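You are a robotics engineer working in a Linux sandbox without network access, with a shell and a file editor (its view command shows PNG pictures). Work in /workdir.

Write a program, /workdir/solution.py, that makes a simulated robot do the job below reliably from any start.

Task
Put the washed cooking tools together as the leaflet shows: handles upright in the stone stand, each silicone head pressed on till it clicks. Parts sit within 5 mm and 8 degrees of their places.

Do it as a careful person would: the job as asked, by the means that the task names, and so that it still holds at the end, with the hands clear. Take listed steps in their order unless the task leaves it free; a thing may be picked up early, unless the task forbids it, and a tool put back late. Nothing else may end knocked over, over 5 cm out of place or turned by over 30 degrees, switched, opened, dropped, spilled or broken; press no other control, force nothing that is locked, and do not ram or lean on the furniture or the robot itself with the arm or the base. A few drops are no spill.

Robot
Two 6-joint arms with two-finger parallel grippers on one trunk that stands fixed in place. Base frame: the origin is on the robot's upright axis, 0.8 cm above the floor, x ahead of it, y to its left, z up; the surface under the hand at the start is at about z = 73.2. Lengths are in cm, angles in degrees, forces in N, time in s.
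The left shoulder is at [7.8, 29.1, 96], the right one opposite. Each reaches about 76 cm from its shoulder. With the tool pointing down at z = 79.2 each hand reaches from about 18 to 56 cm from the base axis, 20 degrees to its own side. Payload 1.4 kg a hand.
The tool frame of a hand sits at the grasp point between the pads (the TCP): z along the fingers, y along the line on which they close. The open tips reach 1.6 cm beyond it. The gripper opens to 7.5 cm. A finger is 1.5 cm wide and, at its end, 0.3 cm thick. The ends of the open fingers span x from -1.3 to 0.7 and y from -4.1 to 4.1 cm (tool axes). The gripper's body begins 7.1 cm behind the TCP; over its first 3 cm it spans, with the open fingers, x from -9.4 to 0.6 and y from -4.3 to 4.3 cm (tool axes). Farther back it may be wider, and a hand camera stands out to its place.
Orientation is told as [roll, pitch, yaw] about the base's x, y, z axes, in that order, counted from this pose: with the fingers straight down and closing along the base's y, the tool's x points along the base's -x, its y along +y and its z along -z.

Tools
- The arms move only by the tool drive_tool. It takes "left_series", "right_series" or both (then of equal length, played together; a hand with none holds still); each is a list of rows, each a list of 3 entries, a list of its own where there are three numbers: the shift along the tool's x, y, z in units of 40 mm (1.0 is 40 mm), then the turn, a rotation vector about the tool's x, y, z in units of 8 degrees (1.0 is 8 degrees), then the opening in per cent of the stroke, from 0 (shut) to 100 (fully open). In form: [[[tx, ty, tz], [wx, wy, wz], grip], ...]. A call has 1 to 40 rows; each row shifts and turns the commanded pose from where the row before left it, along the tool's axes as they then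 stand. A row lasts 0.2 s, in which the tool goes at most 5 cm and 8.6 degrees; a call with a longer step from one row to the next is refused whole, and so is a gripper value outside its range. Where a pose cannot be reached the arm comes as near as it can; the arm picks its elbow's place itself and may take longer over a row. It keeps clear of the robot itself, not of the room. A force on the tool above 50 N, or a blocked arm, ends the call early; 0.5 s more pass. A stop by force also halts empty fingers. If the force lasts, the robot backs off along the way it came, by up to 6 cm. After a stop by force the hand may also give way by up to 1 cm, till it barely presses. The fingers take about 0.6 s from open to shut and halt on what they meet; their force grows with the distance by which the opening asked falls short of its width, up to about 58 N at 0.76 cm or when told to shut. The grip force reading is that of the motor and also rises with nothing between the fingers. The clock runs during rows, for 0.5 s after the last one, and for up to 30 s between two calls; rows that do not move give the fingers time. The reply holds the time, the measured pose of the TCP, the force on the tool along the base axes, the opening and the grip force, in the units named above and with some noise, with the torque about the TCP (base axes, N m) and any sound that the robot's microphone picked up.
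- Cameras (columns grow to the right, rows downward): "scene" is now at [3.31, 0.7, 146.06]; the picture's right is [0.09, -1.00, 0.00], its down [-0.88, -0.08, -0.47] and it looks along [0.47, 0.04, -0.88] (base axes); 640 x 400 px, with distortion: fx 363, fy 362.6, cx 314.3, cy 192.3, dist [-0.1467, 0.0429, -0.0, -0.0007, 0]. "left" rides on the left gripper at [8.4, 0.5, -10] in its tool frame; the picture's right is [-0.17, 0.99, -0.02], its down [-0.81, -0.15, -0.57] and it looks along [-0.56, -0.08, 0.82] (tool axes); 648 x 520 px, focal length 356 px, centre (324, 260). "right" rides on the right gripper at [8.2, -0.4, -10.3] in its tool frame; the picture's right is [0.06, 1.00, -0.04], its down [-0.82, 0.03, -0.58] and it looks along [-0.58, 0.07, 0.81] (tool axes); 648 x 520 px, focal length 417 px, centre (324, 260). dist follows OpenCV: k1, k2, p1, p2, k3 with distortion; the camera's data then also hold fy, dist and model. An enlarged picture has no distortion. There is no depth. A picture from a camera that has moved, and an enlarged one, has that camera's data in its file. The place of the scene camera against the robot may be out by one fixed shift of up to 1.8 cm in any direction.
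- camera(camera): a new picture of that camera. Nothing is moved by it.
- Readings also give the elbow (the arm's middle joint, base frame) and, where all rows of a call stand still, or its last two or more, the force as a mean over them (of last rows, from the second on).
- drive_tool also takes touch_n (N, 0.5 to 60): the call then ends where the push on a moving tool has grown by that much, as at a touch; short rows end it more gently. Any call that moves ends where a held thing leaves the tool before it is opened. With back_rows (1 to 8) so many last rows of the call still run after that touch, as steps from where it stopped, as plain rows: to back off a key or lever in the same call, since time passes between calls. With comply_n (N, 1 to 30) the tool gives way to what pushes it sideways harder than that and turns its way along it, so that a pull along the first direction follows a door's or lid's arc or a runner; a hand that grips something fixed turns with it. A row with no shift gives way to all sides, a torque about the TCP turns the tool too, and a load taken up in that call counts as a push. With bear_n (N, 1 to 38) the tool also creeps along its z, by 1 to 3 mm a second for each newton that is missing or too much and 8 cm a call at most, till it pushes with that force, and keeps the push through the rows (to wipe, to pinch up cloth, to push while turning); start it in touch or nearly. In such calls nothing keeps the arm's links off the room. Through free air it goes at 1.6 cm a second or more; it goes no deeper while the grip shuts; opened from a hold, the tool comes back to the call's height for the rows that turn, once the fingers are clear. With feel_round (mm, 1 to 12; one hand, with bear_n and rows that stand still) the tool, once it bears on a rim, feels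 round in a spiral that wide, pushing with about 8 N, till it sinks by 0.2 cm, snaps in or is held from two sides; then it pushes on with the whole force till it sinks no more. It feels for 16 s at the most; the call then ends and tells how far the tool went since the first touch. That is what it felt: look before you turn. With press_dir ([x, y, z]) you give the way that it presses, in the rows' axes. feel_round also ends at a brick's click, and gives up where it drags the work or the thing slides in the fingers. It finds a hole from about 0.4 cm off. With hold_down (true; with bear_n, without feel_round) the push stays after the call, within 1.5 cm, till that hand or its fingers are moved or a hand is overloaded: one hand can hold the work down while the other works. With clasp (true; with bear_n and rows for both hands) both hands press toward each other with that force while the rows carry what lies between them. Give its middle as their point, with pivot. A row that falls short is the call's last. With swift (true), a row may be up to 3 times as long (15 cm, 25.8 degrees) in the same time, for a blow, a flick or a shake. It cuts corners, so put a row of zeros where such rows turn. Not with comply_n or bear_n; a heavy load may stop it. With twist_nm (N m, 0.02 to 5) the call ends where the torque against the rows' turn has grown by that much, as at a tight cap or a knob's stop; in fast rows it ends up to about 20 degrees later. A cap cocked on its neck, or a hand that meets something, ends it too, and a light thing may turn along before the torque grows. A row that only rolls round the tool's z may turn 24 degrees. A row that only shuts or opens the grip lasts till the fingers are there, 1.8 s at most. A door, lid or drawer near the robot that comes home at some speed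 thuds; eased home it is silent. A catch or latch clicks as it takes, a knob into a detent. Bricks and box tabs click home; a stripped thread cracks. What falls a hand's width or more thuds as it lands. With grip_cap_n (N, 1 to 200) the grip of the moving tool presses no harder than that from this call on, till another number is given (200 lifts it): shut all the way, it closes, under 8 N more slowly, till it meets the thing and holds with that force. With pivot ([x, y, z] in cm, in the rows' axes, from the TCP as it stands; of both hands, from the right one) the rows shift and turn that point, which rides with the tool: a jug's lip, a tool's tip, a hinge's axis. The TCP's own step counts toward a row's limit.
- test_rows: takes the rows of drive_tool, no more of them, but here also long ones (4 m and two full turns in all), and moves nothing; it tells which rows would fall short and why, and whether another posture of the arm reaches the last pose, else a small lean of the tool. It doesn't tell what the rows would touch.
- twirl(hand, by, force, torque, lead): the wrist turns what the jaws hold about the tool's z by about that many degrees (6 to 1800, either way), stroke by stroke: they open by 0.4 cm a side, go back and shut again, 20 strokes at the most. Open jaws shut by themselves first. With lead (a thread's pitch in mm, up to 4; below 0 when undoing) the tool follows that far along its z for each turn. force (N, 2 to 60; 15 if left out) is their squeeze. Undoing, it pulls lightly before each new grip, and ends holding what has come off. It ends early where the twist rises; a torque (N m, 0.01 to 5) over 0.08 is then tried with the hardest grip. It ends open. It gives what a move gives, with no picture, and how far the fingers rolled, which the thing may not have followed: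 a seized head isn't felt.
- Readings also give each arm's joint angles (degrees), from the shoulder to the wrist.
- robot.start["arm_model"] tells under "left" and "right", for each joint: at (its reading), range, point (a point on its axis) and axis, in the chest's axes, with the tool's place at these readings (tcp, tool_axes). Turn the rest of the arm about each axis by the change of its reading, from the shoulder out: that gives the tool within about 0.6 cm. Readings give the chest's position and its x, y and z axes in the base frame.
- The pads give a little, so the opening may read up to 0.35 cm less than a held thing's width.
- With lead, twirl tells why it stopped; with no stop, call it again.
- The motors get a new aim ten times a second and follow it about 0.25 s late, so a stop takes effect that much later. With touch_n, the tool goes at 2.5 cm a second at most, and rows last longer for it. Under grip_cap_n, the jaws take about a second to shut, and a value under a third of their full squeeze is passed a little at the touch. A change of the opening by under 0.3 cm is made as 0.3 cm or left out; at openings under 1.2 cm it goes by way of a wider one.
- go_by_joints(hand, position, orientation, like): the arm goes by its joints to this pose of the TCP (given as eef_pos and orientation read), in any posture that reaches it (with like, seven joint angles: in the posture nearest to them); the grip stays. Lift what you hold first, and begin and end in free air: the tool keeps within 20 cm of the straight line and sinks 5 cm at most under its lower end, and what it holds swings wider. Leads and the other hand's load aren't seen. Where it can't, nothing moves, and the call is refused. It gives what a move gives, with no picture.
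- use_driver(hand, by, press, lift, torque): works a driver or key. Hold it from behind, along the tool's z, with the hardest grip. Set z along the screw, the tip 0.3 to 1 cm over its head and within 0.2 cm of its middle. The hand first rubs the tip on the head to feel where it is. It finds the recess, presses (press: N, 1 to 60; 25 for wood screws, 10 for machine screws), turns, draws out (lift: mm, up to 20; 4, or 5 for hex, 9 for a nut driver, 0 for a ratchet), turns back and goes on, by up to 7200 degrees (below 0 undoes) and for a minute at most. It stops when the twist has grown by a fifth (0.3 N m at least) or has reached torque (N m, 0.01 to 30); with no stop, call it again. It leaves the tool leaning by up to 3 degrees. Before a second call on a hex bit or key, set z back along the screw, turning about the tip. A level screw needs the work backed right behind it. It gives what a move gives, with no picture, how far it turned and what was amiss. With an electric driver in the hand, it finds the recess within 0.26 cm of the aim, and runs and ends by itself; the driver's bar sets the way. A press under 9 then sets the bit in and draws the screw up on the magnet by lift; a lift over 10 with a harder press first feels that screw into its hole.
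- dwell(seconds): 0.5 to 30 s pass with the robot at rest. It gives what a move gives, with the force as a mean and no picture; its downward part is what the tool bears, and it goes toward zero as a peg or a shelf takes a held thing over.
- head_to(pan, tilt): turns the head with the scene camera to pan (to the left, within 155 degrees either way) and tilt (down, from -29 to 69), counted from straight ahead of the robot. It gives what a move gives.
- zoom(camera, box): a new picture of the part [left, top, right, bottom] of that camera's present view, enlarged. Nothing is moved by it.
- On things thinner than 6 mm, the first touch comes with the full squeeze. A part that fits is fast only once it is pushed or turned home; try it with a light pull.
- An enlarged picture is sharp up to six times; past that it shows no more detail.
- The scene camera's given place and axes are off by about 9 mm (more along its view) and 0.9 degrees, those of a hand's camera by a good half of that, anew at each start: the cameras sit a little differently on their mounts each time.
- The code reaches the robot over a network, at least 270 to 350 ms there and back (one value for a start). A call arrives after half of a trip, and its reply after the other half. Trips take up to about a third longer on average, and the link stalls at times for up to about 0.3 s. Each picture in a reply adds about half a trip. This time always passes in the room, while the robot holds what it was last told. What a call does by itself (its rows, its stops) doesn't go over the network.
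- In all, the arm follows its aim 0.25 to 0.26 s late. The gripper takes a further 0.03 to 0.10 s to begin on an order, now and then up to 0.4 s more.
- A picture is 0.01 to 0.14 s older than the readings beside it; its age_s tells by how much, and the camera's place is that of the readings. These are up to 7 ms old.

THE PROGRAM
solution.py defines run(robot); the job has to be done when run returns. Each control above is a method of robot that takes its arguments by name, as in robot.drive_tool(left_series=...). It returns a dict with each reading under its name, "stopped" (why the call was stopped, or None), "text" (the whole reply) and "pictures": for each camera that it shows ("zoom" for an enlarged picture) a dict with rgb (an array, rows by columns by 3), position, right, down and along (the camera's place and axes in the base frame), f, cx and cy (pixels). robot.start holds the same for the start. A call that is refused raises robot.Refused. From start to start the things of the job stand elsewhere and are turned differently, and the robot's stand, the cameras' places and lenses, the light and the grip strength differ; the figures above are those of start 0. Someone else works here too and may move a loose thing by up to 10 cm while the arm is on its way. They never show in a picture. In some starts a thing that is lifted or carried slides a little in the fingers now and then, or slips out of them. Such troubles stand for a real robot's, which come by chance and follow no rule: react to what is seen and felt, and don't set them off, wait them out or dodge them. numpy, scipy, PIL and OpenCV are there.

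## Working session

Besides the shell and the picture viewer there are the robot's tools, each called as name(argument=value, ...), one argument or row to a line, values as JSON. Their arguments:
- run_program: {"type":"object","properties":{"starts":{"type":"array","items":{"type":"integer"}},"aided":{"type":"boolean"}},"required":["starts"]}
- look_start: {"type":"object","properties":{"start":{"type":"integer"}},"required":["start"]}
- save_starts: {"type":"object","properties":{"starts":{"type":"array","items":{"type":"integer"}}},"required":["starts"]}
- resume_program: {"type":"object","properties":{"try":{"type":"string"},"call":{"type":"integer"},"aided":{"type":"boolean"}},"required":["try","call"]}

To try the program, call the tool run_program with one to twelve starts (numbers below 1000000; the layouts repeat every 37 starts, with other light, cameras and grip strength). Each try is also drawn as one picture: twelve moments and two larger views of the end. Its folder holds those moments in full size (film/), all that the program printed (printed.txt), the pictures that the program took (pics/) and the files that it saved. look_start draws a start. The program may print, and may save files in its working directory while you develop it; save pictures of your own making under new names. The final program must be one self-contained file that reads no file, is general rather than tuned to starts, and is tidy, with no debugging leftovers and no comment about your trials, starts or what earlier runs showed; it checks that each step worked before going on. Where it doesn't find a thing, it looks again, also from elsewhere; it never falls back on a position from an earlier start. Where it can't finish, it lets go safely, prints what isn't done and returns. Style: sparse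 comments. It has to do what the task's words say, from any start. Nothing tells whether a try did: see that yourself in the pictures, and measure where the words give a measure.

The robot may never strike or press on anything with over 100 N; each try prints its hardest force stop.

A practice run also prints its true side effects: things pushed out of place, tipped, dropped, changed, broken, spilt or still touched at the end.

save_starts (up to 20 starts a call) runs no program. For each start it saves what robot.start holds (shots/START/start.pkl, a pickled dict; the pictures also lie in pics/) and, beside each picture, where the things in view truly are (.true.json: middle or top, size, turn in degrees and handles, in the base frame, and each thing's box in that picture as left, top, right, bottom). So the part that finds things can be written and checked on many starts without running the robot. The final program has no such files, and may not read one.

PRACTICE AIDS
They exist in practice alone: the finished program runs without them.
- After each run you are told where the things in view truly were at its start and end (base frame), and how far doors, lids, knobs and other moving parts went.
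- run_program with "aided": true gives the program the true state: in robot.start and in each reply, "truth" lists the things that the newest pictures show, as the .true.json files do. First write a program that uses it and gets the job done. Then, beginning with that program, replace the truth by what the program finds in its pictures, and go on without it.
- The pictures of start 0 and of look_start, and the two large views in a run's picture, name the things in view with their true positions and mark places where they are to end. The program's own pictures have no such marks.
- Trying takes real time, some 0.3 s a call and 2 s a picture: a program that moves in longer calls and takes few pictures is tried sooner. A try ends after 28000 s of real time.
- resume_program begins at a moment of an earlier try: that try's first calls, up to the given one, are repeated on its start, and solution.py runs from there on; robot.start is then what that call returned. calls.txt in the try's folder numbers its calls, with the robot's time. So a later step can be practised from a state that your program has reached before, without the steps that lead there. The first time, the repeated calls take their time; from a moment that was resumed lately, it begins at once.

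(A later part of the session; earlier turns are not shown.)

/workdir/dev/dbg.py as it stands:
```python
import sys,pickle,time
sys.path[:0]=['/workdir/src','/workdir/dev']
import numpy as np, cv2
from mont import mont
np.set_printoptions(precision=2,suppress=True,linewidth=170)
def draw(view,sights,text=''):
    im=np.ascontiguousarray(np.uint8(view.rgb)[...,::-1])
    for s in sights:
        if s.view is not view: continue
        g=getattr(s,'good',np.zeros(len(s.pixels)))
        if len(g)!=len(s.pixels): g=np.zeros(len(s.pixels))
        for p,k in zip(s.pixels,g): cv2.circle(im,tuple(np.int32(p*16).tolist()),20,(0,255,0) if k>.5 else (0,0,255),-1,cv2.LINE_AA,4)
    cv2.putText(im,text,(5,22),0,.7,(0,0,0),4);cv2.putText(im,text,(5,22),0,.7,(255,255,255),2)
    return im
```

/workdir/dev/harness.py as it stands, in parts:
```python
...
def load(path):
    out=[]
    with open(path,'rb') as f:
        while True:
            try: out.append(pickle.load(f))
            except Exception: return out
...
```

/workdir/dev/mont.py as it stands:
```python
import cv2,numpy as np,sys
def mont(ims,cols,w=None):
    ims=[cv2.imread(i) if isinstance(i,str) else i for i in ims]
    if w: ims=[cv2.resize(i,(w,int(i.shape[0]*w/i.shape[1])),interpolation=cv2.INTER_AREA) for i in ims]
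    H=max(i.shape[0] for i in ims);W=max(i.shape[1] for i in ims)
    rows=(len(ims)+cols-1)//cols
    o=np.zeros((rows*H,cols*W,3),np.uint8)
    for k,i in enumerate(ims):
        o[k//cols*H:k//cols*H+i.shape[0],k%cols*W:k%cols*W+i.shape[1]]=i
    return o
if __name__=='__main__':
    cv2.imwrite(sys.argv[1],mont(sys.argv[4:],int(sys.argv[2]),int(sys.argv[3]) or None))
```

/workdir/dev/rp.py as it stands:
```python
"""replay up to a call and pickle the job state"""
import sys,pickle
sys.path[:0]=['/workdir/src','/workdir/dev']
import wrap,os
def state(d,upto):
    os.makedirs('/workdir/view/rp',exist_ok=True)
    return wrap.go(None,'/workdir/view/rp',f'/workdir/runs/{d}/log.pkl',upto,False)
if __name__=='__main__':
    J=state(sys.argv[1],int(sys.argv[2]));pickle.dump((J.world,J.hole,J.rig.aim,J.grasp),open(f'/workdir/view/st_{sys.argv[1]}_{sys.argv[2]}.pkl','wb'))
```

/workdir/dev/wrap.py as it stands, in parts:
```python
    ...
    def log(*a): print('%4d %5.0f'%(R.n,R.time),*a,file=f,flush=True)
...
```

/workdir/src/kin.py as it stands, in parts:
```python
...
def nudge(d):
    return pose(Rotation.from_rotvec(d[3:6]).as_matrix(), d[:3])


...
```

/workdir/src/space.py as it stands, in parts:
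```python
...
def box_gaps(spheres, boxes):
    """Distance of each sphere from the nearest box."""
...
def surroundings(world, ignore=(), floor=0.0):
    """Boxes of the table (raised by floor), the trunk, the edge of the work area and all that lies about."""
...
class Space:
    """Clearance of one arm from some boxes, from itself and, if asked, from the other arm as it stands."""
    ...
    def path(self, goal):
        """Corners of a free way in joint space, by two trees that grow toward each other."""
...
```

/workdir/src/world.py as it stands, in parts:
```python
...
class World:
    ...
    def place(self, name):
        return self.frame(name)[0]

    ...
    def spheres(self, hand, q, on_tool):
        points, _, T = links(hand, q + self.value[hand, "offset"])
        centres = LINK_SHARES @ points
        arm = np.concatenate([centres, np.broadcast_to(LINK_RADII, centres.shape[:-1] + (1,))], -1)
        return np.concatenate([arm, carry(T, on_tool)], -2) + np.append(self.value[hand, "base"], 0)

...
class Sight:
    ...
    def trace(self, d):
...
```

```bash
cd /workdir && export OMP_NUM_THREADS=1; python dev/rp.py 016_start0 531 >/dev/null; cat > dev/a1.py <<'E'
import sys,pickle
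sys.path[:0]=['/workdir/src','/workdir/dev']
from dbg import *
from job import *
from harness import load
w,hole,aim,g=pickle.load(open('view/st_016_start0_531.pkl','rb'))
L=load('runs/016_start0/log.pkl')
for n in w.holder: print(n,w.holder[n],w.place(n)[:3,3])
n,k,r=L[532];T=fk('left',aim['left'])
sp=Space(w,'left',surroundings(w,floor=5))
for i,row in enumerate(k['left_series']):
    T=T@nudge(np.r_[np.array(row[0])*4,np.radians(np.array(row[1])*8)]);q=ik('left',T)
    S=w.spheres('left',q,sp.on_tool);G=box_gaps(S[2:],sp.boxes)
    print(i+1,T[:3,3],q.round(0),'gap %.1f'%sp.gap(q),G.argmin()+2,S[G.argmin()+2])
print(r['text'])
E
python dev/a1.py
```

```text
stand None [52.94 14.4  77.45]
leaflet None [68.93  0.95 86.68]
handle 1 stand [51.14  3.44 83.71]
handle 2 stand [54.91 25.52 83.67]
handle 3 stand [52.38 10.79 83.72]
handle 4 stand [53.63 17.99 83.68]
pink handle 2 [54.99 25.57 95.53]
green None [ 38.72 -28.13  79.66]
yellow None [ 40.34 -38.45  75.12]
blue None [ 35.81 -20.85  74.7 ]
board None [ 41.1  -34.3   74.35]
1 [32.09 41.6  99.96] [-25.  -6. 106.  60.  87.  -6.] gap 6.2 2 [  6.89  30.7  109.6    4.5 ]
2 [34.25 40.68 99.85] [-23.  -4. 104.  58.  85.  -7.] gap 6.3 2 [  7.46  30.92 109.65   4.5 ]
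3 [37.38 39.01 99.63] [-19.   0. 101.  56.  82.  -9.] gap 6.4 2 [  8.33  31.15 109.68   4.5 ]
4 [40.3  37.07 99.34] [-16.   4.  98.  53.  79. -10.] gap 6.6 74 [ 45.47  36.3  109.31   1.3 ]
5 [43.03 34.83 98.98] [-12.   8.  96.  51.  76. -11.] gap 6.7 62 [ 45.    34.11 102.75   0.5 ]
6 [45.51 32.35 98.57] [ -9.  12.  93.  49.  73. -13.] gap 6.8 58 [ 47.24  31.57 101.25   0.35]
7 [47.75 29.64 98.09] [ -6.  15.  90.  46.  70. -14.] gap 5.3 22 [50.08 31.15 99.46  0.28]
8 [49.7  26.75 97.56] [ -3.  19.  88.  44.  67. -16.] gap 2.4 30 [ 52.16  28.77 101.     0.5 ]
9 [51.38 23.68 96.97] [  0.  22.  85.  42.  64. -17.] gap 0.2 30 [ 53.87  25.61 100.43   0.5 ]
10 [52.75 20.5  96.32] [  3.  26.  82.  39.  61. -18.] gap -0.9 35 [ 54.61  23.22 100.3    0.7 ]
11 [53.82 17.18 95.63] [  6.  29.  80.  37.  59. -19.] gap -1.1 46 [ 53.86  22.77 100.46   1.3 ]
12 [54.58 13.82 94.89] [  9.  33.  77.  35.  56. -21.] gap -0.6 82 [ 54.75  21.5  101.33   1.9 ]
13 [55.02 10.39 94.1 ] [ 12.  36.  75.  33.  53. -22.] gap 2.0 57 [54.41 10.47 94.83  0.28]
14 [55.15  6.96 93.28] [ 15.  40.  72.  31.  51. -23.] gap 2.4 65 [53.9   8.33 95.27  0.5 ]
15 [54.97  3.52 92.41] [ 18.  43.  70.  29.  48. -25.] gap 0.9 98 [50.37 17.41 91.61  1.9 ]
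16 [54.49  0.15 91.51] [ 21.  46.  68.  26.  45. -26.] gap 0.8 98 [51.16 14.4  90.12  1.9 ]
17 [53.71 -3.18 90.57] [ 24.  49.  65.  24.  43. -27.] gap -1.7 98 [51.7  11.3  88.59  1.9 ]
18 [52.64 -6.4  89.6 ] [ 27.  53.  63.  22.  40. -28.] gap -0.2 98 [51.95  8.15 87.06  1.9 ]
19 [51.29 -9.52 88.6 ] [ 30.  56.  60.  20.  38. -29.] gap -1.3 98 [51.93  4.97 85.51  1.9 ]
20 [ 49.68 -12.49  87.57] [ 33.  59.  58.  18.  35. -31.] gap -1.3 98 [51.63  1.78 83.96  1.9 ]
21 [ 47.81 -15.31  86.51] [ 35.  62.  56.  16.  33. -32.] gap 1.9 98 [51.05 -1.38 82.41  1.9 ]
22 [ 45.71 -17.95  85.43] [ 38.  66.  53.  14.  30. -33.] gap 0.8 98 [50.2  -4.5  80.86  1.9 ]
23 [ 43.4  -20.38  84.34] [ 41.  69.  51.  12.  28. -34.] gap -0.7 98 [49.07 -7.54 79.31  1.9 ]
24 [ 41.75 -21.9   83.59] [ 43.  71.  50.  11.  26. -35.] gap -1.7 98 [48.17 -9.53 78.29  1.9 ]
25 [ 40.88 -22.62  83.21] [ 44.  72.  49.  10.  25. -35.] gap -2.3 98 [ 47.67 -10.51  77.77   1.9 ]
time_s: 855.7
left_eef_pos: [46.26, -21.47, 92.56]
left_orientation: [29.4, -77.3, -135.7]
left_contact_force: [-7.2, 5.8, 7.3]
left_moment: [0.48, -0.13, 0.0]
left_gripper_width: 2.03
left_gripper_force: 0.1
left_joint angles: [39.6, 63.5, 0.0, 50.6, 1.5, 26.2, -29.6]
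left_elbow: [25.69, 13.68, 107.8]
right_eef_pos: [31.2, -41.78, 100.28]
right_orientation: [0.0, -19.9, -19.4]
right_contact_force: [0.7, 0.5, 0.2]
right_moment: [0.0, 0.01, 0.0]
right_gripper_width: 7.46
right_gripper_force: 0.1
right_joint angles: [-25.4, -7.3, 0.0, 106.0, 61.4, 87.9, -5.6]
right_elbow: [4.8, -29.39, 122.22]
left joints allow a turn about the tool's z of: [90.0, -40.0]
chest position: [-0.02, 0.01, 95.99]
chest axes: [[1.0, 0.0, 0.0001], [0.0, 1.0, 0.0], [-0.0001, 0.0, 1.0]]
head pan, tilt: [4.1, 53.0]
stops so far: 1, the hardest at 62 N
stopped in row 25 (left hand): the force on the tool passed its limit at 62 N (the readings are from after the stop); the commanded pose is now the measured one
```

```bash
cd /workdir && ls runs/016_start0/pics | tail -70 | head -30; python dev/mont.py view/m.jpg 2 640 runs/016_start0/fits/0530_board.jpg runs/016_start0/fits/0534_board.jpg
```

```text
573_zoom.json
573_zoom.png
574_zoom.json
574_zoom.png
577_zoom.json
577_zoom.png
581_zoom.json
581_zoom.png
584_left.json
584_left.png
585_zoom.json
585_zoom.png
589_zoom.json
589_zoom.png
592_scene.json
592_scene.png
593_zoom.json
593_zoom.png
594_zoom.json
594_zoom.png
595_zoom.json
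595_zoom.png
597_right.json
597_right.png
599_right.json
599_right.png
601_right.json
601_right.png
603_zoom.json
603_zoom.png
```

View /workdir/view/m.jpg

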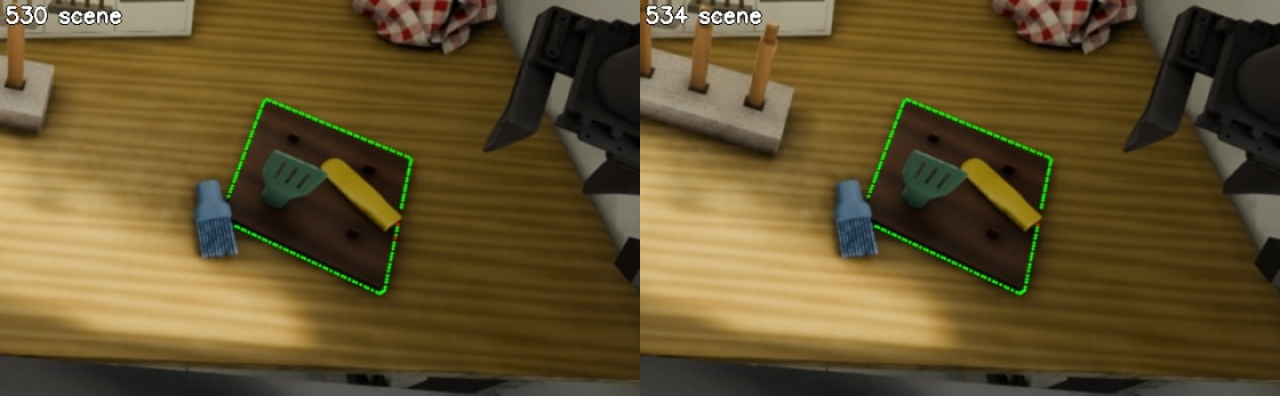

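```bash
cd /workdir && grep -v '      \. ' runs/016_start4/trace.txt | grep -v ' fit ' | grep -v 'MISS\|WATCH' | cut -c1-130 | awk '$1>100' | head -130
```

```text
 109   207   HOLD [-0.22 -0.01 -0.03] [-0.8 -0.4 -0.9]
 109   207 PRESS handle 1
 113   211   HOLD [-0.3   0.    0.02] [-0.8 -0.3 -0.9]
 119   217 LET_GO handle 1
 125   224 PICK handle 3
 129   239 TAKE left handle 3 w3.2/105d
 139   252 GRIP width 2.00 read 1.88 force 58
 140   255 TROUBLE the left arm was stopped: stopped in row 7 (left hand): the held thing left the tool; the commanded pose is now
 140   255 WITHDRAW
 141   256 FIND_PARTS ['handle 3']
 153   276 PICK handle 3
 156   285 TAKE left handle 3 w9.4/90d
 167   300 GRIP width 2.01 read 1.88 force 58
 170   302   HOLD [ 0.1  -0.    0.03] [ 0.4 -0.5  0.4]
 170   302 PASS_ON handle 3
 172   309 TAKE right handle 3 w14.6/45d
 176   314   HOLD [-0.17  0.03  0.12] [ 1.5 -0.2  0.1]
 180   318   HOLD [-0.19  0.05  0.14] [ 1.8 -0.3  0. ]
 184   326 GRIP width 2.01 read 1.88 force 58
 189   330   HOLD [-0.26  0.    0.11] [-0.2  0.  -0.6]
 189   330 PASS_ON handle 3
 189   330 ENTER handle 3
 196   344   HOLD [-0.18  0.    0.05] [-1.  -0.3 -1.3]
 205   355   HOLD [-0.23  0.    0.13] [-0.5 -0.3 -0.7]
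 213   362   HOLD [-0.34  0.01  0.07] [-0.1 -0.2 -0.2]
 213   362 PRESS handle 3
 217   367   HOLD [-0.32  0.01  0.09] [-0.   0.1 -0.2]
 223   373 LET_GO handle 3
 229   380 PICK handle 4
 233   394 TAKE left handle 4 w3.2/105d
 243   407 GRIP width 2.00 read 1.88 force 58
 246   409   HOLD [0.04 0.01 0.16] [ 0.6 -0.2 -0.3]
 246   409 PASS_ON handle 4
 248   418 TAKE right handle 4 w14.6/45d
 252   422   HOLD [-0.09  0.02  0.28] [0.5 0.  0.2]
 256   426   HOLD [-0.07  0.02  0.26] [0.3 0.1 0.2]
 261   434 GRIP width 2.01 read 1.88 force 58
 266   438   HOLD [ 0.    0.   -0.17] [-0.  -0.   0.2]
 266   438 PASS_ON handle 4
 266   438 ENTER handle 4
 273   452   HOLD [-0.07  0.01 -0.16] [ 2.  -0.   2.1]
 279   458   HOLD [-0.08  0.01 -0.16] [1.2 0.2 1.3]
 289   468   HOLD [-0.09  0.01 -0.18] [0.9 0.2 0.9]
 289   468 PRESS handle 4
 293   472   HOLD [-0.09  0.   -0.22] [0.6 0.2 0.6]
 299   478 LET_GO handle 4
 305   485 PICK handle 2
 309   498 TAKE left handle 2 w6.4/90d
 320   512 GRIP width 2.00 read 1.88 force 58
 323   514   HOLD [0.04 0.   0.04] [ 0.3 -0.7  0.2]
 323   514 PASS_ON handle 2
 325   522 TAKE right handle 2 w14.6/45d
 329   527   HOLD [ 0.01  0.03 -0.  ] [ 1.3 -0.4  0.1]
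 333   532   HOLD [0.02 0.03 0.01] [ 1.7 -0.5  0. ]
 337   540 GRIP width 2.01 read 1.84 force 58
 342   544   HOLD [-0.05  0.    0.14] [-0.9 -0.1 -1. ]
 342   544 PASS_ON handle 2
 342   544 ENTER handle 2
 349   559   HOLD [-0.05  0.01  0.17] [ 1.3 -0.7  1.2]
 354   564   HOLD [-0.09  0.    0.18] [0.5 0.1 0.5]
 365   574   HOLD [-0.15 -0.    0.17] [0.5 0.  0.6]
 365   574 PRESS handle 2
 369   578   HOLD [-0.2  -0.01  0.19] [-0.3  0.7 -0.2]
 375   584 LET_GO handle 2
 381   591 PICK pink
 385   607 TAKE right pink w5.9/45d
 397   623 GRIP width 6.10 read 5.84 force 58
 400   625   HOLD [ 0.1   0.01 -0.08] [ 0.2  0.8 -0.1]
 400   625 PASS_ON pink
 400   625 ENTER pink
 406   637   HOLD [ 0.06 -0.01  0.  ] [-0.3  0.6 -0.4]
 415   648   HOLD [ 0.06 -0.01 -0.02] [-0.3  0.9 -0.5]
 423   656   HOLD [ 0.05 -0.01  0.02] [-0.3  0.6 -0.5]
 437   670   HOLD [ 0.03 -0.01  0.03] [-0.1  0.9 -0.2]
 437   670 PRESS pink
 473   705 LET_GO pink
 479   714 PICK green
 483   727 TAKE left green w7.0/60d
 497   750 TROUBLE the left arm was stopped: stopped in row 2 (left hand): the held thing left the tool; the commanded pose is now
 497   750 WITHDRAW
 498   752 PICK green
 501   762 TAKE left green w5.9/75d
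 522   794 TROUBLE the grip on green did not take
 522   794 WITHDRAW
 523   796 PICK green
 525   802 TROUBLE not where it was: green
 525   802 WITHDRAW
 525   802 FIND_PARTS ['green']
 536   824 PICK green
 539   833 TAKE right green t5.7/30d
 554   853 GRIP width 0.77 read 0.76 force 58
 557   855   HOLD [-0.07  0.04 -0.08] [ 0.9 -0.4 -0.6]
 557   855 PASS_ON green
 559   862 TAKE left green w5.9/150d
 563   868   HOLD [-0.08  0.05  0.12] [ 0.9 -0.4 -0.5]
 568   873   HOLD [-0.09  0.05  0.12] [ 0.9 -0.4 -0.4]
 578   890 TROUBLE the grip on green did not take
 578   890 WITHDRAW
 579   891 PASS_ON green
 582   902 TAKE left green w5.9/150d
 586   909   HOLD [0.16 0.03 0.53] [ 0.7 -3.7  0. ]
 592   915   HOLD [0.14 0.01 0.56] [ 0.6 -3.5  0.1]
 599   928 TROUBLE the grip on green did not take
 599   928 WITHDRAW
 600   930 PASS_ON green
 603   940 TAKE left green w5.9/150d
 607   946   HOLD [0.17 0.01 0.58] [-0.6 -4.2 -0.4]
 613   952   HOLD [0.15 0.01 0.6 ] [-0.8 -4.  -0.5]
 619   965 TROUBLE the grip on green did not take
 619   965 WITHDRAW
 620   966 PASS_ON green
 623   976 TAKE left green w5.9/150d
 627   982   HOLD [0.19 0.01 0.65] [-0.5 -5.6 -0.6]
 633   988   HOLD [0.16 0.   0.68] [-0.7 -5.4 -0.5]
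 640  1001 TROUBLE the grip on green did not take
 640  1001 WITHDRAW
 641  1002 PASS_ON green
 644  1014 TAKE left green w5.9/150d
 648  1018   HOLD [0.15 0.01 0.72] [-0.8 -6.2 -0.5]
 654  1025   HOLD [0.14 0.01 0.73] [-0.5 -6.2 -0.3]
 661  1038 TROUBLE the grip on green did not take
 661  1038 TROUBLE green could not be fitted
 661  1038 Traceback (most recent call last):
  File "/workdir/dev/wrap.py", line 44, in go
    try: J.work()
         ~~~~~~^^
  File "/workdir/src/job.py", line 288, in work
    self.assemble(name)
    ~~~~~~~~~~~~~^^^^^^
  File "/workdir/src/job.py", line 263, in assemble
```

View /workdir/runs/016_start4/film.png

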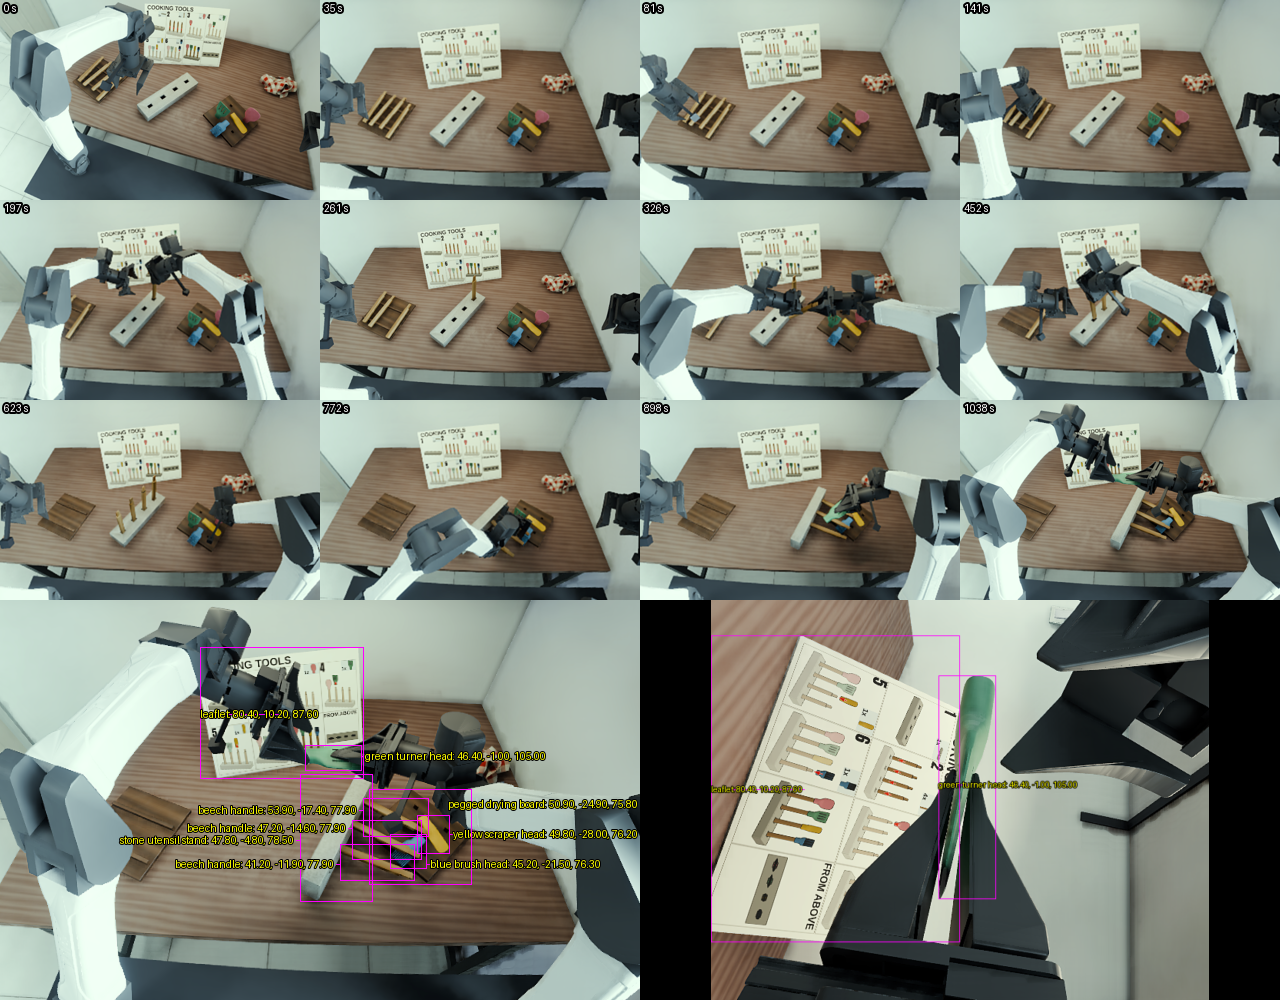

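```bash
cd /workdir && awk '($1>=484 && $1<=498)||($1>=575&&$1<=578)||($1>=596&&$1<=599)||($1>=616&&$1<=619)||($1>=138&&$1<=141)' runs/016_start4/trace.txt | cut -c1-200 | grep -v fit; echo; awk '($1>=386 && $1<=390)||($1>=425&&$1<=429)||($1>=448&&$1<=452)||($1>=367&&$1<=369)' runs/016_start0/trace.txt | cut -c1-200 | grep -v fit; grep -h -B0 'TAKE\|GRIP' runs/016_start[13]/trace.txt | grep -v handle | grep -A1 TAKE
```

```text
 138   251       . l 2 [43.3 50.4 78.6] lag [-0.12  0.14 -0.16  0.27 -0.04  0.13] F [-3.8, -1.8, 1.2] g 2.36  
 139   252       . l 2 [43.3 50.4 78.6] lag [-0.08  0.18 -0.18  0.26 -0.05  0.06] F [-0.6, -0.4, 2.4] g 1.88  
 139   252 GRIP width 2.00 read 1.88 force 58
 140   255 TROUBLE the left arm was stopped: stopped in row 7 (left hand): the held thing left the tool; the commanded pose is now the measured one
 140   255       . l 7 [43.4 50.5 84.4] lag [0. 0. 0. 0. 0. 0.] F [2.3, 1.0, 0.4] g 0.0 {'stopped in row 7 (left hand)': 'the held thing left the tool; the commanded pose is now the measured one'} sto
 140   255 WITHDRAW
 141   256       . l 2 [43.4 50.5 84.4] lag [ 0.    0.01  0.01 -0.02  0.    0.  ] F [1.4, 0.4, -0.4] g 0.0  
 141   256 FIND_PARTS ['handle 3']
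 484   733       . l 27 [ 39.3 -12.   86.8] lag [ 0.1   0.26  0.53 -1.04  0.3   0.44] F [0.4, 0.8, 2.2] g 7.48  
 487   736       . l 3 [ 39.6 -12.2  87.2] lag [ 0.06 -0.34  0.25 -0.1   0.01  0.43] F [-1.9, 1.1, 0.1] g 7.48  
 488   738       . l 6 [ 42.3 -14.4  85.6] lag [-0.11  0.07 -0.02  0.35 -0.37 -0.1 ] F [-2.5, 3.8, 0.3] g 7.48  
 491   741       . l 5 [ 44.2 -15.5  84.5] lag [ 0.03  0.26 -0.19  0.66 -0.33 -0.04] F [-3.3, 3.5, 1.6] g 7.48  
 492   742       . l 1 [ 44.1 -15.6  84.4] lag [ 0.03  0.2   0.01  0.69 -0.19 -0.03] F [-0.8, 0.4, 0.9] g 7.48  
 493   743       . l 1 [ 44.  -15.5  84.1] lag [-0.07  0.16  0.19  0.08 -0.26 -0.02] F [-0.7, 0.7, 1.1] g 7.48  
 494   744       . l 1 [ 44.  -15.5  84.1] lag [-0.13  0.14  0.02  0.26 -0.31 -0.05] F [-1.6, 3.0, 0.4] g 7.48  
 495   746       . l 1 [ 44.1 -15.5  84.2] lag [-0.14  0.11  0.    0.38 -0.51 -0.13] F [-1.8, 4.4, 0.1] g 7.48  
 496   747       . l 2 [ 44.1 -15.5  84.2] lag [-0.06  0.05  0.13  0.35 -0.21  0.16] F [-2.7, 1.6, 1.3] g 6.48  
 497   750 TROUBLE the left arm was stopped: stopped in row 2 (left hand): the held thing left the tool; the commanded pose is now the measured one
 497   750       . l 2 [ 44.2 -15.4  84.2] lag [0. 0. 0. 0. 0. 0.] F [0.8, -0.4, 0.4] g 0.0 {'stopped in row 2 (left hand)': 'the held thing left the tool; the commanded pose is now the measured one'}
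 497   750 WITHDRAW
 498   752       . l 7 [ 40.2 -12.3  87. ] lag [ 0.24 -0.37  0.2  -0.38  0.56  0.48] F [3.4, -3.1, -1.9] g 0.0  
 498   752 PICK green
 575   883       . l 2 [ 41.6 -14.5  93.5] lag [ 0.02  0.17  0.07  3.73  0.35 -0.54] F [-3.0, 2.3, 12.5] g 6.2 {'hardest press of base, trunk or arm so far': '37 N'} 
 576   885       . l 2 [ 41.7 -14.5  93.6] lag [-0.17  0.08 -0.02  4.25 -0.05  1.45] F [-4.4, 1.1, 11.7] g 4.84 {'hardest press of base, trunk or arm so far': '37 N'} 
 577   887       . l 2 [ 41.8 -14.5  93.6] lag [0.08 0.1  0.2  3.88 0.31 0.85] F [-0.4, -1.6, 9.8] g 7.36 {'hardest press of base, trunk or arm so far': '37 N'} 
 578   890       . l 9 [38.4 -8.6 93. ] lag [-0.09 -0.04 -0.54 -1.   -0.31  0.2 ] F [1.7, -2.3, -4.2] g 7.36 {'hardest press of base, trunk or arm so far': '37 N'} 
 578   890 TROUBLE the grip on green did not take
 578   890 WITHDRAW
 596   922       . l 2 [ 29.8 -15.   89.5] lag [-0.46  0.19 -0.49  0.82 -0.27 -0.21] F [-1.7, 1.3, 0.4] g 6.24 {'hardest press of base, trunk or arm so far': '37 N'} 
 597   924       . l 2 [ 29.9 -15.1  89.8] lag [-0.39  0.22 -0.58  2.13 -0.17  0.24] F [0.8, -0.1, 3.6] g 4.72 {'hardest press of base, trunk or arm so far': '37 N'} 
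 598   926       . l 2 [ 29.8 -15.   89.5] lag [-0.4   0.27 -0.37  0.32 -0.01  0.37] F [-1.2, 2.7, 0.9] g 7.32 {'hardest press of base, trunk or arm so far': '37 N'} 
 599   928       . l 8 [30.5 -8.7 90.3] lag [-0.28 -0.03 -0.39  0.98 -0.45 -0.74] F [2.5, -2.6, -2.3] g 7.32 {'hardest press of base, trunk or arm so far': '37 N'} 
 599   928 TROUBLE the grip on green did not take
 599   928 WITHDRAW
 616   959       . l 2 [ 37.3 -12.6 105.9] lag [-0.16  0.33 -0.52  0.35  0.21 -0.46] F [-0.6, -0.1, 0.3] g 6.24 {'hardest press of base, trunk or arm so far': '37 N'} 
 617   960       . l 2 [ 37.2 -12.7 106.2] lag [-0.13  0.48 -0.89  1.73  1.09  0.05] F [2.6, -1.2, 2.1] g 4.8 {'hardest press of base, trunk or arm so far': '37 N'} 
 618   962       . l 2 [ 37.2 -12.7 106.2] lag [-0.1   0.43 -0.75  1.41  1.07  0.28] F [0.2, -0.9, 1.0] g 7.4 {'hardest press of base, trunk or arm so far': '37 N'} 
 619   965       . l 8 [ 38.7  -6.6 107.4] lag [-0.2   0.34 -0.88  1.43 -0.22 -0.95] F [-5.4, 1.7, -1.9] g 7.4 {'hardest press of base, trunk or arm so far': '37 N'} 
 619   965 TROUBLE the grip on green did not take
 619   965 WITHDRAW

 367   583       . r 2 [ 41.  -42.8  83. ] lag [ 0.13  0.16 -0.19  0.05  0.08  0.41] F [-2.0, -0.1, -0.7] g 1.04  
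 368   585       . r 2 [ 41.  -42.8  83. ] lag [ 0.13  0.16 -0.19  0.05  0.08  0.41] F [-0.8, -0.2, -1.2] g 0.31  
 368   585 GRIP width 0.61 read 0.31 force 58
 369   587       . r 7 [ 40.9 -42.8  88.8] lag [ 0.04 -0.06 -0.43  0.36 -0.07 -0.06] F [0.3, 0.4, -2.2] g 0.31  
 386   611       . l 1 [ 38.4 -10.3  85.5] lag [-0.22  0.6  -1.13  0.77 -0.04  0.15] F [-2.9, 3.1, 1.3] g 7.49  
 387   612       . l 2 [ 38.5 -10.4  85.6] lag [-0.17  0.49 -0.69  0.55  0.13  0.06] F [0.2, -0.2, 1.2] g 6.4  
 388   614       . l 2 [ 38.3 -10.4  85.4] lag [-0.23  0.46 -0.71 -0.06  0.39  0.09] F [1.3, 0.7, 1.2] g 5.15  
 389   616       . l 2 [ 38.3 -10.3  85.4] lag [-0.25  0.43 -0.6  -0.34  0.1   0.14] F [0.8, 0.0, 0.9] g 7.44  
 390   618       . l 8 [36.9 -5.8 89.8] lag [-0.27  0.12 -0.49  0.78 -0.49 -0.44] F [-0.7, -1.1, -0.3] g 7.44  
 390   618 TROUBLE the grip on pink did not take
 390   618 WITHDRAW
 425   682       . l 1 [ 36.9 -14.3  91.8] lag [-0.23  0.25 -0.75  1.04 -0.05 -0.02] F [-1.9, 4.6, 1.9] g 7.44  
 426   684       . l 2 [ 37.  -14.4  91.8] lag [-0.19  0.25 -0.47  0.52  0.02  0.02] F [-2.4, 2.3, 1.3] g 6.32  
 427   686       . l 2 [ 37.3 -14.2  91.9] lag [-0.19  0.15 -0.46  1.08 -1.18  0.07] F [-2.8, 2.2, -0.3] g 4.94  
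 428   687       . l 2 [ 37.1 -14.3  91.8] lag [-0.17  0.21 -0.41  0.61 -0.34  0.07] F [-0.2, 1.3, -0.6] g 7.44  
 429   690       . l 8 [34.3 -8.6 93.6] lag [-0.2   0.22 -0.4   0.28 -0.34 -0.34] F [2.0, -4.1, -2.4] g 7.44  
 429   690 TROUBLE the grip on pink did not take
 429   690 WITHDRAW
 448   719       . l 1 [37.4  9.1 91.1] lag [ 0.14  0.01 -0.25  0.11  0.3   0.26] F [0.5, 0.4, -1.2] g 7.44  
 449   720       . l 2 [37.4  9.1 91.1] lag [ 0.12  0.13 -0.34  0.19  0.32  0.32] F [3.8, 0.2, -0.5] g 6.32  
 450   722       . l 2 [37.1  9.2 91. ] lag [ 0.    0.17 -0.26 -0.87  0.1   0.24] F [-0.9, 0.1, -0.5] g 5.38  
 450   722 GRIP width 5.98 read 5.38 force 52
 451   724       . r 2 [36.3  7.6 93. ] lag [-0.32  0.56 -0.51 -0.55  0.26  3.63] F [-2.2, -1.2, 0.7] g 2.39 {'right hand out of reach, approached as far as the arm can': "row 1 (row 1: the arm can't 
 452   727       . r 9 [34.4  2.9 97. ] lag [-0.17 -0.45  1.   -1.02 -0.2   3.14] F [3.2, 2.1, -0.4] g 2.39  
 362   575 TAKE right pink w5.9/30d
--
--
 437   673 TAKE left green t5.7/45d
--
--
 525   789 TAKE right yellow w1.1/60u
--
--
 355   545 TAKE right pink t5.7/30d
--
--
 433   636 TAKE right green t5.7/30d
--
--
 504   724 TAKE right yellow w5.8/75u
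--
--
 523   751 TAKE left yellow w1.1/75d
--
```

```bash
cd /workdir && awk '($1>=451 && $1<=468)||($1>=520&&$1<=523)' runs/016_start0/trace.txt | cut -c1-260 ; grep -h 'TAKE\|GRIP' runs/016_start[13]/trace.txt | grep -A1 'TAKE.*\(pink\|green\|yellow\|blue\)'
```

```text
 451   724       . r 2 [36.3  7.6 93. ] lag [-0.32  0.56 -0.51 -0.55  0.26  3.63] F [-2.2, -1.2, 0.7] g 2.39 {'right hand out of reach, approached as far as the arm can': "row 1 (row 1: the arm can't take that pose from this posture; short by 0.0 cm and 3.0 de
 452   727       . r 9 [34.4  2.9 97. ] lag [-0.17 -0.45  1.   -1.02 -0.2   3.14] F [3.2, 2.1, -0.4] g 2.39  
 455   727    fit pink l133:0.36 s75:0.40 r123:0.63 S11
 455   727    fit pink l131:0.37 s76:0.36 r123:0.66 S28
 455   727    fit pink l133:0.34 s60:0.42 r114:0.33 S24
 455   727 SEARCH_HAND pink
 456   733       . r 16 [ 33. -42. 101.] lag [-1.75 -1.88  3.43  0.97  0.02  0.32] F [0.9, -0.2, 1.5] g 2.39  
 456   733 WATCH right
 457   737       . r 16 [39.3 -0.2 90.9] lag [-0.27  0.48 -1.07 -0.17 -0.5   0.49] F [2.3, 0.1, -0.3] g 7.46  
 460   737 WATCH right
 461   745       . r 12 [38.8 -0.9 92.4] lag [-0.05  0.64 -1.9   0.65 -0.35  0.57] F [-0.2, 0.9, -0.4] g 7.46  
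 464   745 TROUBLE pink has slid in the fingers
 464   745 WITHDRAW
 465   751       . l 2 [37.3  9.2 91.1] lag [-0.05  0.2  -0.17 -0.49 -0.07  0.15] F [2.4, -0.1, -0.8] g 3.95  
 465   751 PASS_ON pink
 465   751 ENTER pink
 466   756       . r 19 [ 31.1 -41.8 100.3] lag [-0.32 -0.71  1.32 -1.32  0.13 -0.56] F [2.4, -1.1, 0.4] g 7.46  
 467   756    fit stand s24:1.00 S0
 467   756    fit leaflet s121:1.00 S1
 468   760       . l 15 [ 53.8  25.  100.3] lag [ 0.14  0.55 -0.73 -0.4   0.54  0.41] F [0.2, 0.3, 0.3] g 5.8  
 468   760 WATCH right
 521   826    fit pink l122:0.99 r124:0.86 S6
 521   826   MISS pink [-0.01 -0.11 -0.01] [-1.2  1.  -0.3] doubt 0.191
 521   826 LET_GO pink
 522   831       . l 13 [54.4 25.4 95.8] lag [ 0.08  0.02 -0.3   0.45 -0.02  0.13] F [-1.4, -1.1, 1.7] g 5.8  
 523   832       . l 2 [54.3 25.3 95.7] lag [ 0.02 -0.05 -0.36  0.49  0.02  0.11] F [-0.6, -1.1, 1.9] g 7.49  
 362   575 TAKE right pink w5.9/30d
 373   591 GRIP width 5.47 read 5.21 force 55
 437   673 TAKE left green t5.7/45d
 451   694 GRIP width 0.83 read 0.96 force 55
 525   789 TAKE right yellow w1.1/60u
  51   127 TAKE left handle 3 w9.3/90d
--
 355   545 TAKE right pink t5.7/30d
 366   559 GRIP width 0.94 read 0.53 force 59
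 433   636 TAKE right green t5.7/30d
 443   649 GRIP width 0.74 read 0.72 force 59
 504   724 TAKE right yellow w5.8/75u
 518   742 GRIP width 3.34 read 3.46 force 59
 523   751 TAKE left yellow w1.1/75d
 536   770 GRIP width 2.83 read 2.93 force 59
```

```bash
cd /workdir && python dev/mont.py view/m.jpg 1 1500 runs/016_start0/fits/0443_pink.jpg runs/016_start0/fits/0455_pink.jpg runs/016_start0/fits/0404_pink.jpg
```

```text
(no output)
```

View /workdir/view/m.jpg

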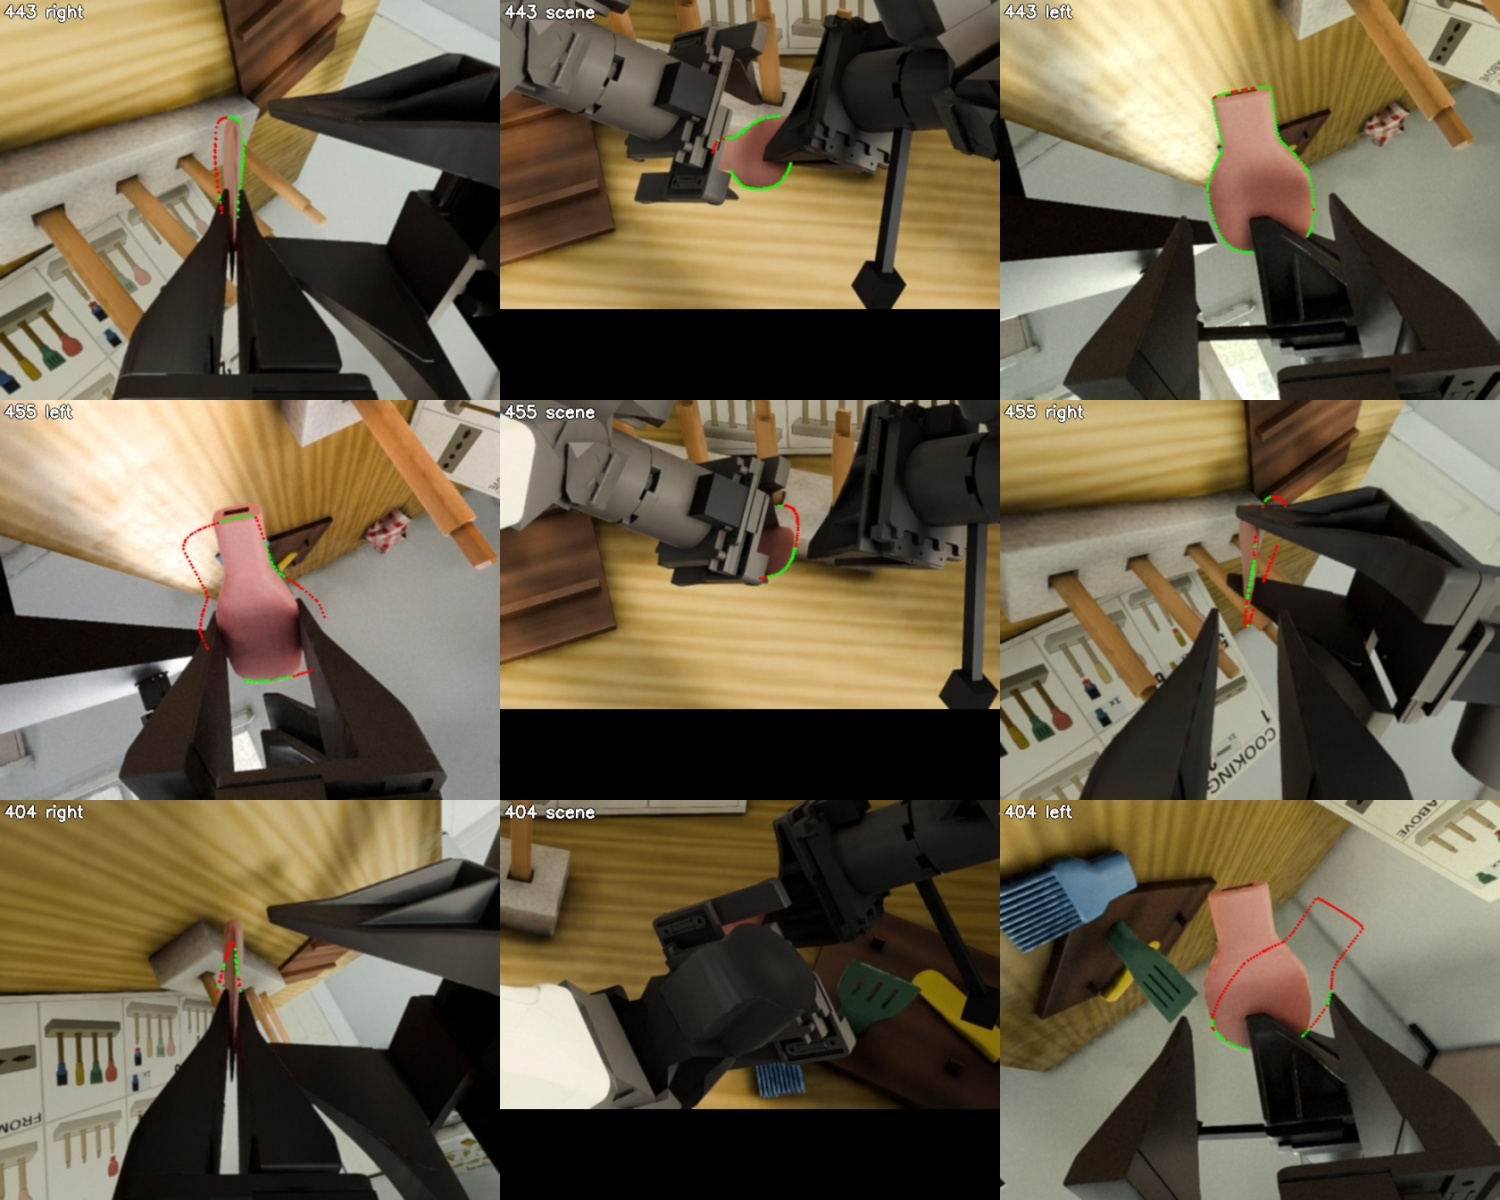

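```bash
cd /workdir && cat > dev/a2.py <<'E'
import sys,re
sys.path[:0]=['/workdir/src','/workdir/dev']
from harness import load
for d in sys.argv[1:]:
    L=load(f'runs/{d}/log.pkl')
    for l in open(f'runs/{d}/trace.txt'):
        m=re.match(r'\s*(\d+)\s+\d+ TAKE (\w+) (pink|green|yellow|blue) (\S+)',l)
        if not m: continue
        h=m[2];o=[];on=False;last=None
        for i in range(int(m[1]),len(L)):
            n,k,r=L[i]
            if h+'_series' in k:
                g=k[h+'_series'][-1][2]
                if on and g>0: break
                on=g==0
            if on and h+'_gripper_width' in r:
                v=r[h+'_gripper_width']
                if last is None or abs(v-last)>.035: o.append('%d(%ds%s):%.2f/%.0fN'%(i,r['time_s'],' m%d'%len(k[h+'_series']) if h+'_series' in k else '',v,r[h+'_gripper_force']));last=v
        print(d,m[2],m[3],m[4],' '.join(o),'..',i)
E
python dev/a2.py 016_start0 016_start1 016_start3 016_start4
```

```text
016_start0 right pink t7.7/0d 368(584s m2):0.31/58N 388(614s):0.44/58N 389(615s):0.31/58N 427(685s):0.44/58N 428(687s):0.31/58N 450(722s):0.42/58N .. 451
016_start0 left pink w5.9/90d 388(614s m2):5.15/48N .. 389
016_start0 left pink w5.9/90d 427(685s m2):4.94/50N .. 428
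016_start0 left pink w5.9/90d 427(685s m2):4.94/50N .. 428
016_start0 left pink w5.9/90d 450(722s m2):5.38/52N 451(724s):3.95/56N 468(760s m15):5.80/58N .. 523
016_start0 left green t7.7/75d  .. 599
016_start0 left green t7.7/75d  .. 599
016_start0 left green t7.7/75d  .. 599
016_start0 right green t6.7/15d  .. 599
016_start0 right green t6.7/15d  .. 599
016_start1 right pink w5.9/30d 373(590s m2):5.21/55N .. 429
016_start1 left green t5.7/45d 451(693s m2):0.96/55N 489(744s m1):0.92/55N .. 517
016_start1 right yellow w1.1/60u  .. 548
016_start3 right pink t5.7/30d 366(559s m2):0.53/59N 371(566s m14):0.72/60N 372(570s):0.84/59N .. 425
016_start3 right green t5.7/30d 443(649s m2):0.72/59N .. 496
016_start3 right yellow w5.8/75u 518(741s m2):3.46/59N 519(744s m10):3.42/58N 524(757s):3.38/59N 533(766s):3.34/59N .. 537
016_start3 left yellow w1.1/75d 536(770s m2):2.93/59N .. 594
016_start4 right pink w5.9/45d 397(622s m2):5.84/58N 398(625s m8):5.88/58N .. 475
016_start4 left green w7.0/60d 497(749s m2):0.00/45N .. 501
016_start4 left green w5.9/75d 520(789s m2):0.00/45N .. 521
016_start4 right green t5.7/30d 554(852s m2):0.76/58N 576(885s):0.80/58N 577(886s):0.76/58N 580(897s):0.72/58N 581(900s m9):0.68/58N 597(924s):0.72/58N 598(925s):0.68/58N 617(960s):0.72/58N 618(962s):0.68/58N 624(981s):0.64/58N 638(997s):0.72/58N 639(998s):0.68/58N 641(1002s m2):0.64/58N 659(1033s):0.72/58N 660(1035s):0.64/58N .. 661
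016_start4 left green w5.9/150d 576(885s m2):4.84/54N .. 577
016_start4 left green w5.9/150d 597(924s m2):4.72/56N .. 598
016_start4 left green w5.9/150d 617(960s m2):4.80/53N .. 618
016_start4 left green w5.9/150d 638(997s m2):4.76/55N .. 639
016_start4 left green w5.9/150d 659(1033s m2):4.76/56N .. 660
```

```bash
cd /workdir && ls runs/016_start4/fits | awk '$0>"0484" && $0<"0540"' | tr '\n' ' '; awk '($1>=501 && $1<=522)' runs/016_start4/trace.txt | cut -c1-150; python dev/mont.py view/m.jpg 1 1100 runs/016_start4/fits/0490_green.jpg $(ls runs/016_start4/fits/05[01]*green.jpg | tail -1)
```

```text
0486_green.jpg 0490_green.jpg 0500_blue.jpg 0500_board.jpg 0500_green.jpg 0500_yellow.jpg 0504_green.jpg 0511_green.jpg 0525_blue.jpg 0525_board.jpg 0525_green.jpg 0525_yellow.jpg 0536_green.jpg 0538_blue.jpg 0538_board.jpg 0538_green.jpg 0538_stand.jpg 0538_yellow.jpg  501   762       . l 2 [ 31.2  41.9 100. ] lag [-0.33 -0.45  0.29  0.07 -0.12 -0.31] F [-1.8, -0.9, -1.1] g 7.44  
 501   762 TAKE left green w5.9/75d
 502   767       . l 22 [ 39.5 -13.8  85. ] lag [ 0.17  0.51 -0.07 -0.94  0.35 -0.16] F [-0.1, -0.8, 2.0] g 7.44 {'the left forearm leant on something
 504   767    fit green l168:0.65 s126:0.98 S11
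 504   767    fit green l169:0.64 s124:0.99 S9
 505   770       . l 3 [ 40.3 -14.3  84.8] lag [-0.02  0.37 -0.09 -0.58  0.06  0.24] F [-2.5, 2.6, 2.5] g 7.44 {'hardest press of base, trunk or arm s
 506   772       . l 7 [ 43.2 -16.5  83.3] lag [-0.21  0.21 -0.1  -1.58 -0.3  -0.24] F [-5.7, 6.1, 1.9] g 7.44 {'hardest press of base, trunk or arm s
 507   774       . l 1 [ 43.3 -16.6  83.3] lag [-0.12  0.13 -0.12 -2.34  0.32 -0.57] F [-4.0, -0.1, 1.7] g 7.44 {'hardest press of base, trunk or arm 
 508   774       . l 1 [ 43.4 -16.6  83.4] lag [-0.13  0.06 -0.09 -3.07  0.39 -0.79] F [-6.8, 4.7, 2.9] g 7.44 {'hardest press of base, trunk or arm s
 509   776       . l 1 [ 43.5 -16.7  83.7] lag [-0.22 -0.08  0.05 -3.09 -0.   -0.91] F [-5.5, 5.5, 1.6] g 7.44 {'hardest press of base, trunk or arm s
 511   776    fit green l170:0.74 s56:0.91 S113
 511   776    fit green l170:0.77 s60:1.00 S25
 512   779       . l 6 [ 43.9 -16.4  82.9] lag [-0.14  0.11  0.17 -2.77  0.65 -2.  ] F [-4.0, 2.1, 2.5] g 7.44 {'hardest press of base, trunk or arm s
 513   781       . l 6 [ 46.  -18.1  82.9] lag [-0.07  0.04  0.07 -1.01  0.26 -1.13] F [-7.1, 4.9, 3.9] g 7.44 {'hardest press of base, trunk or arm s
 514   782       . l 1 [ 46.  -18.1  82.9] lag [-0.18 -0.01  0.07 -1.47  0.2  -1.68] F [-4.6, 3.1, 3.0] g 7.44 {'hardest press of base, trunk or arm s
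 515   783       . l 1 [ 46.  -18.1  83. ] lag [-0.25 -0.11  0.18 -1.88  0.3  -2.06] F [-6.1, 3.7, 1.5] g 7.44 {'hardest press of base, trunk or arm s
 516   784       . l 1 [ 46.1 -18.1  83.1] lag [-0.22 -0.13  0.26 -2.29  0.51 -2.02] F [-4.3, 0.9, 0.7] g 7.44 {'hardest press of base, trunk or arm s
 517   785       . l 1 [ 46.2 -18.   83.1] lag [-0.22 -0.2   0.14 -2.11  0.51 -1.95] F [-1.3, -3.1, -1.6] g 7.44 {'hardest press of base, trunk or arm
 518   786       . l 1 [ 46.2 -18.   83.2] lag [-0.21 -0.22  0.1  -2.15  0.55 -1.96] F [-4.0, 1.0, -2.2] g 7.44 {'hardest press of base, trunk or arm 
 519   788       . l 2 [ 46.2 -18.   83.2] lag [-0.22 -0.25  0.12 -2.13  0.53 -1.95] F [-2.1, 0.3, -1.7] g 6.24 {'hardest press of base, trunk or arm 
 520   790       . l 2 [ 46.2 -18.   83.2] lag [-0.26 -0.24  0.13 -2.17  0.4  -1.95] F [-1.6, -0.3, -2.3] g 0.0 {'hardest press of base, trunk or arm 
 521   791       . l 2 [ 46.2 -18.   83.2] lag [-0.26 -0.24  0.13 -2.17  0.39 -1.94] F [-1.5, -0.4, -2.6] g 7.4 {'hardest press of base, trunk or arm 
 522   794       . l 9 [ 41.5 -13.8  84.4] lag [-0.01 -0.1   0.31 -0.96  0.29  0.23] F [2.4, -3.5, -2.7] g 7.4 {'hardest press of base, trunk or arm s
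 522   794 TROUBLE the grip on green did not take
 522   794 WITHDRAW
```

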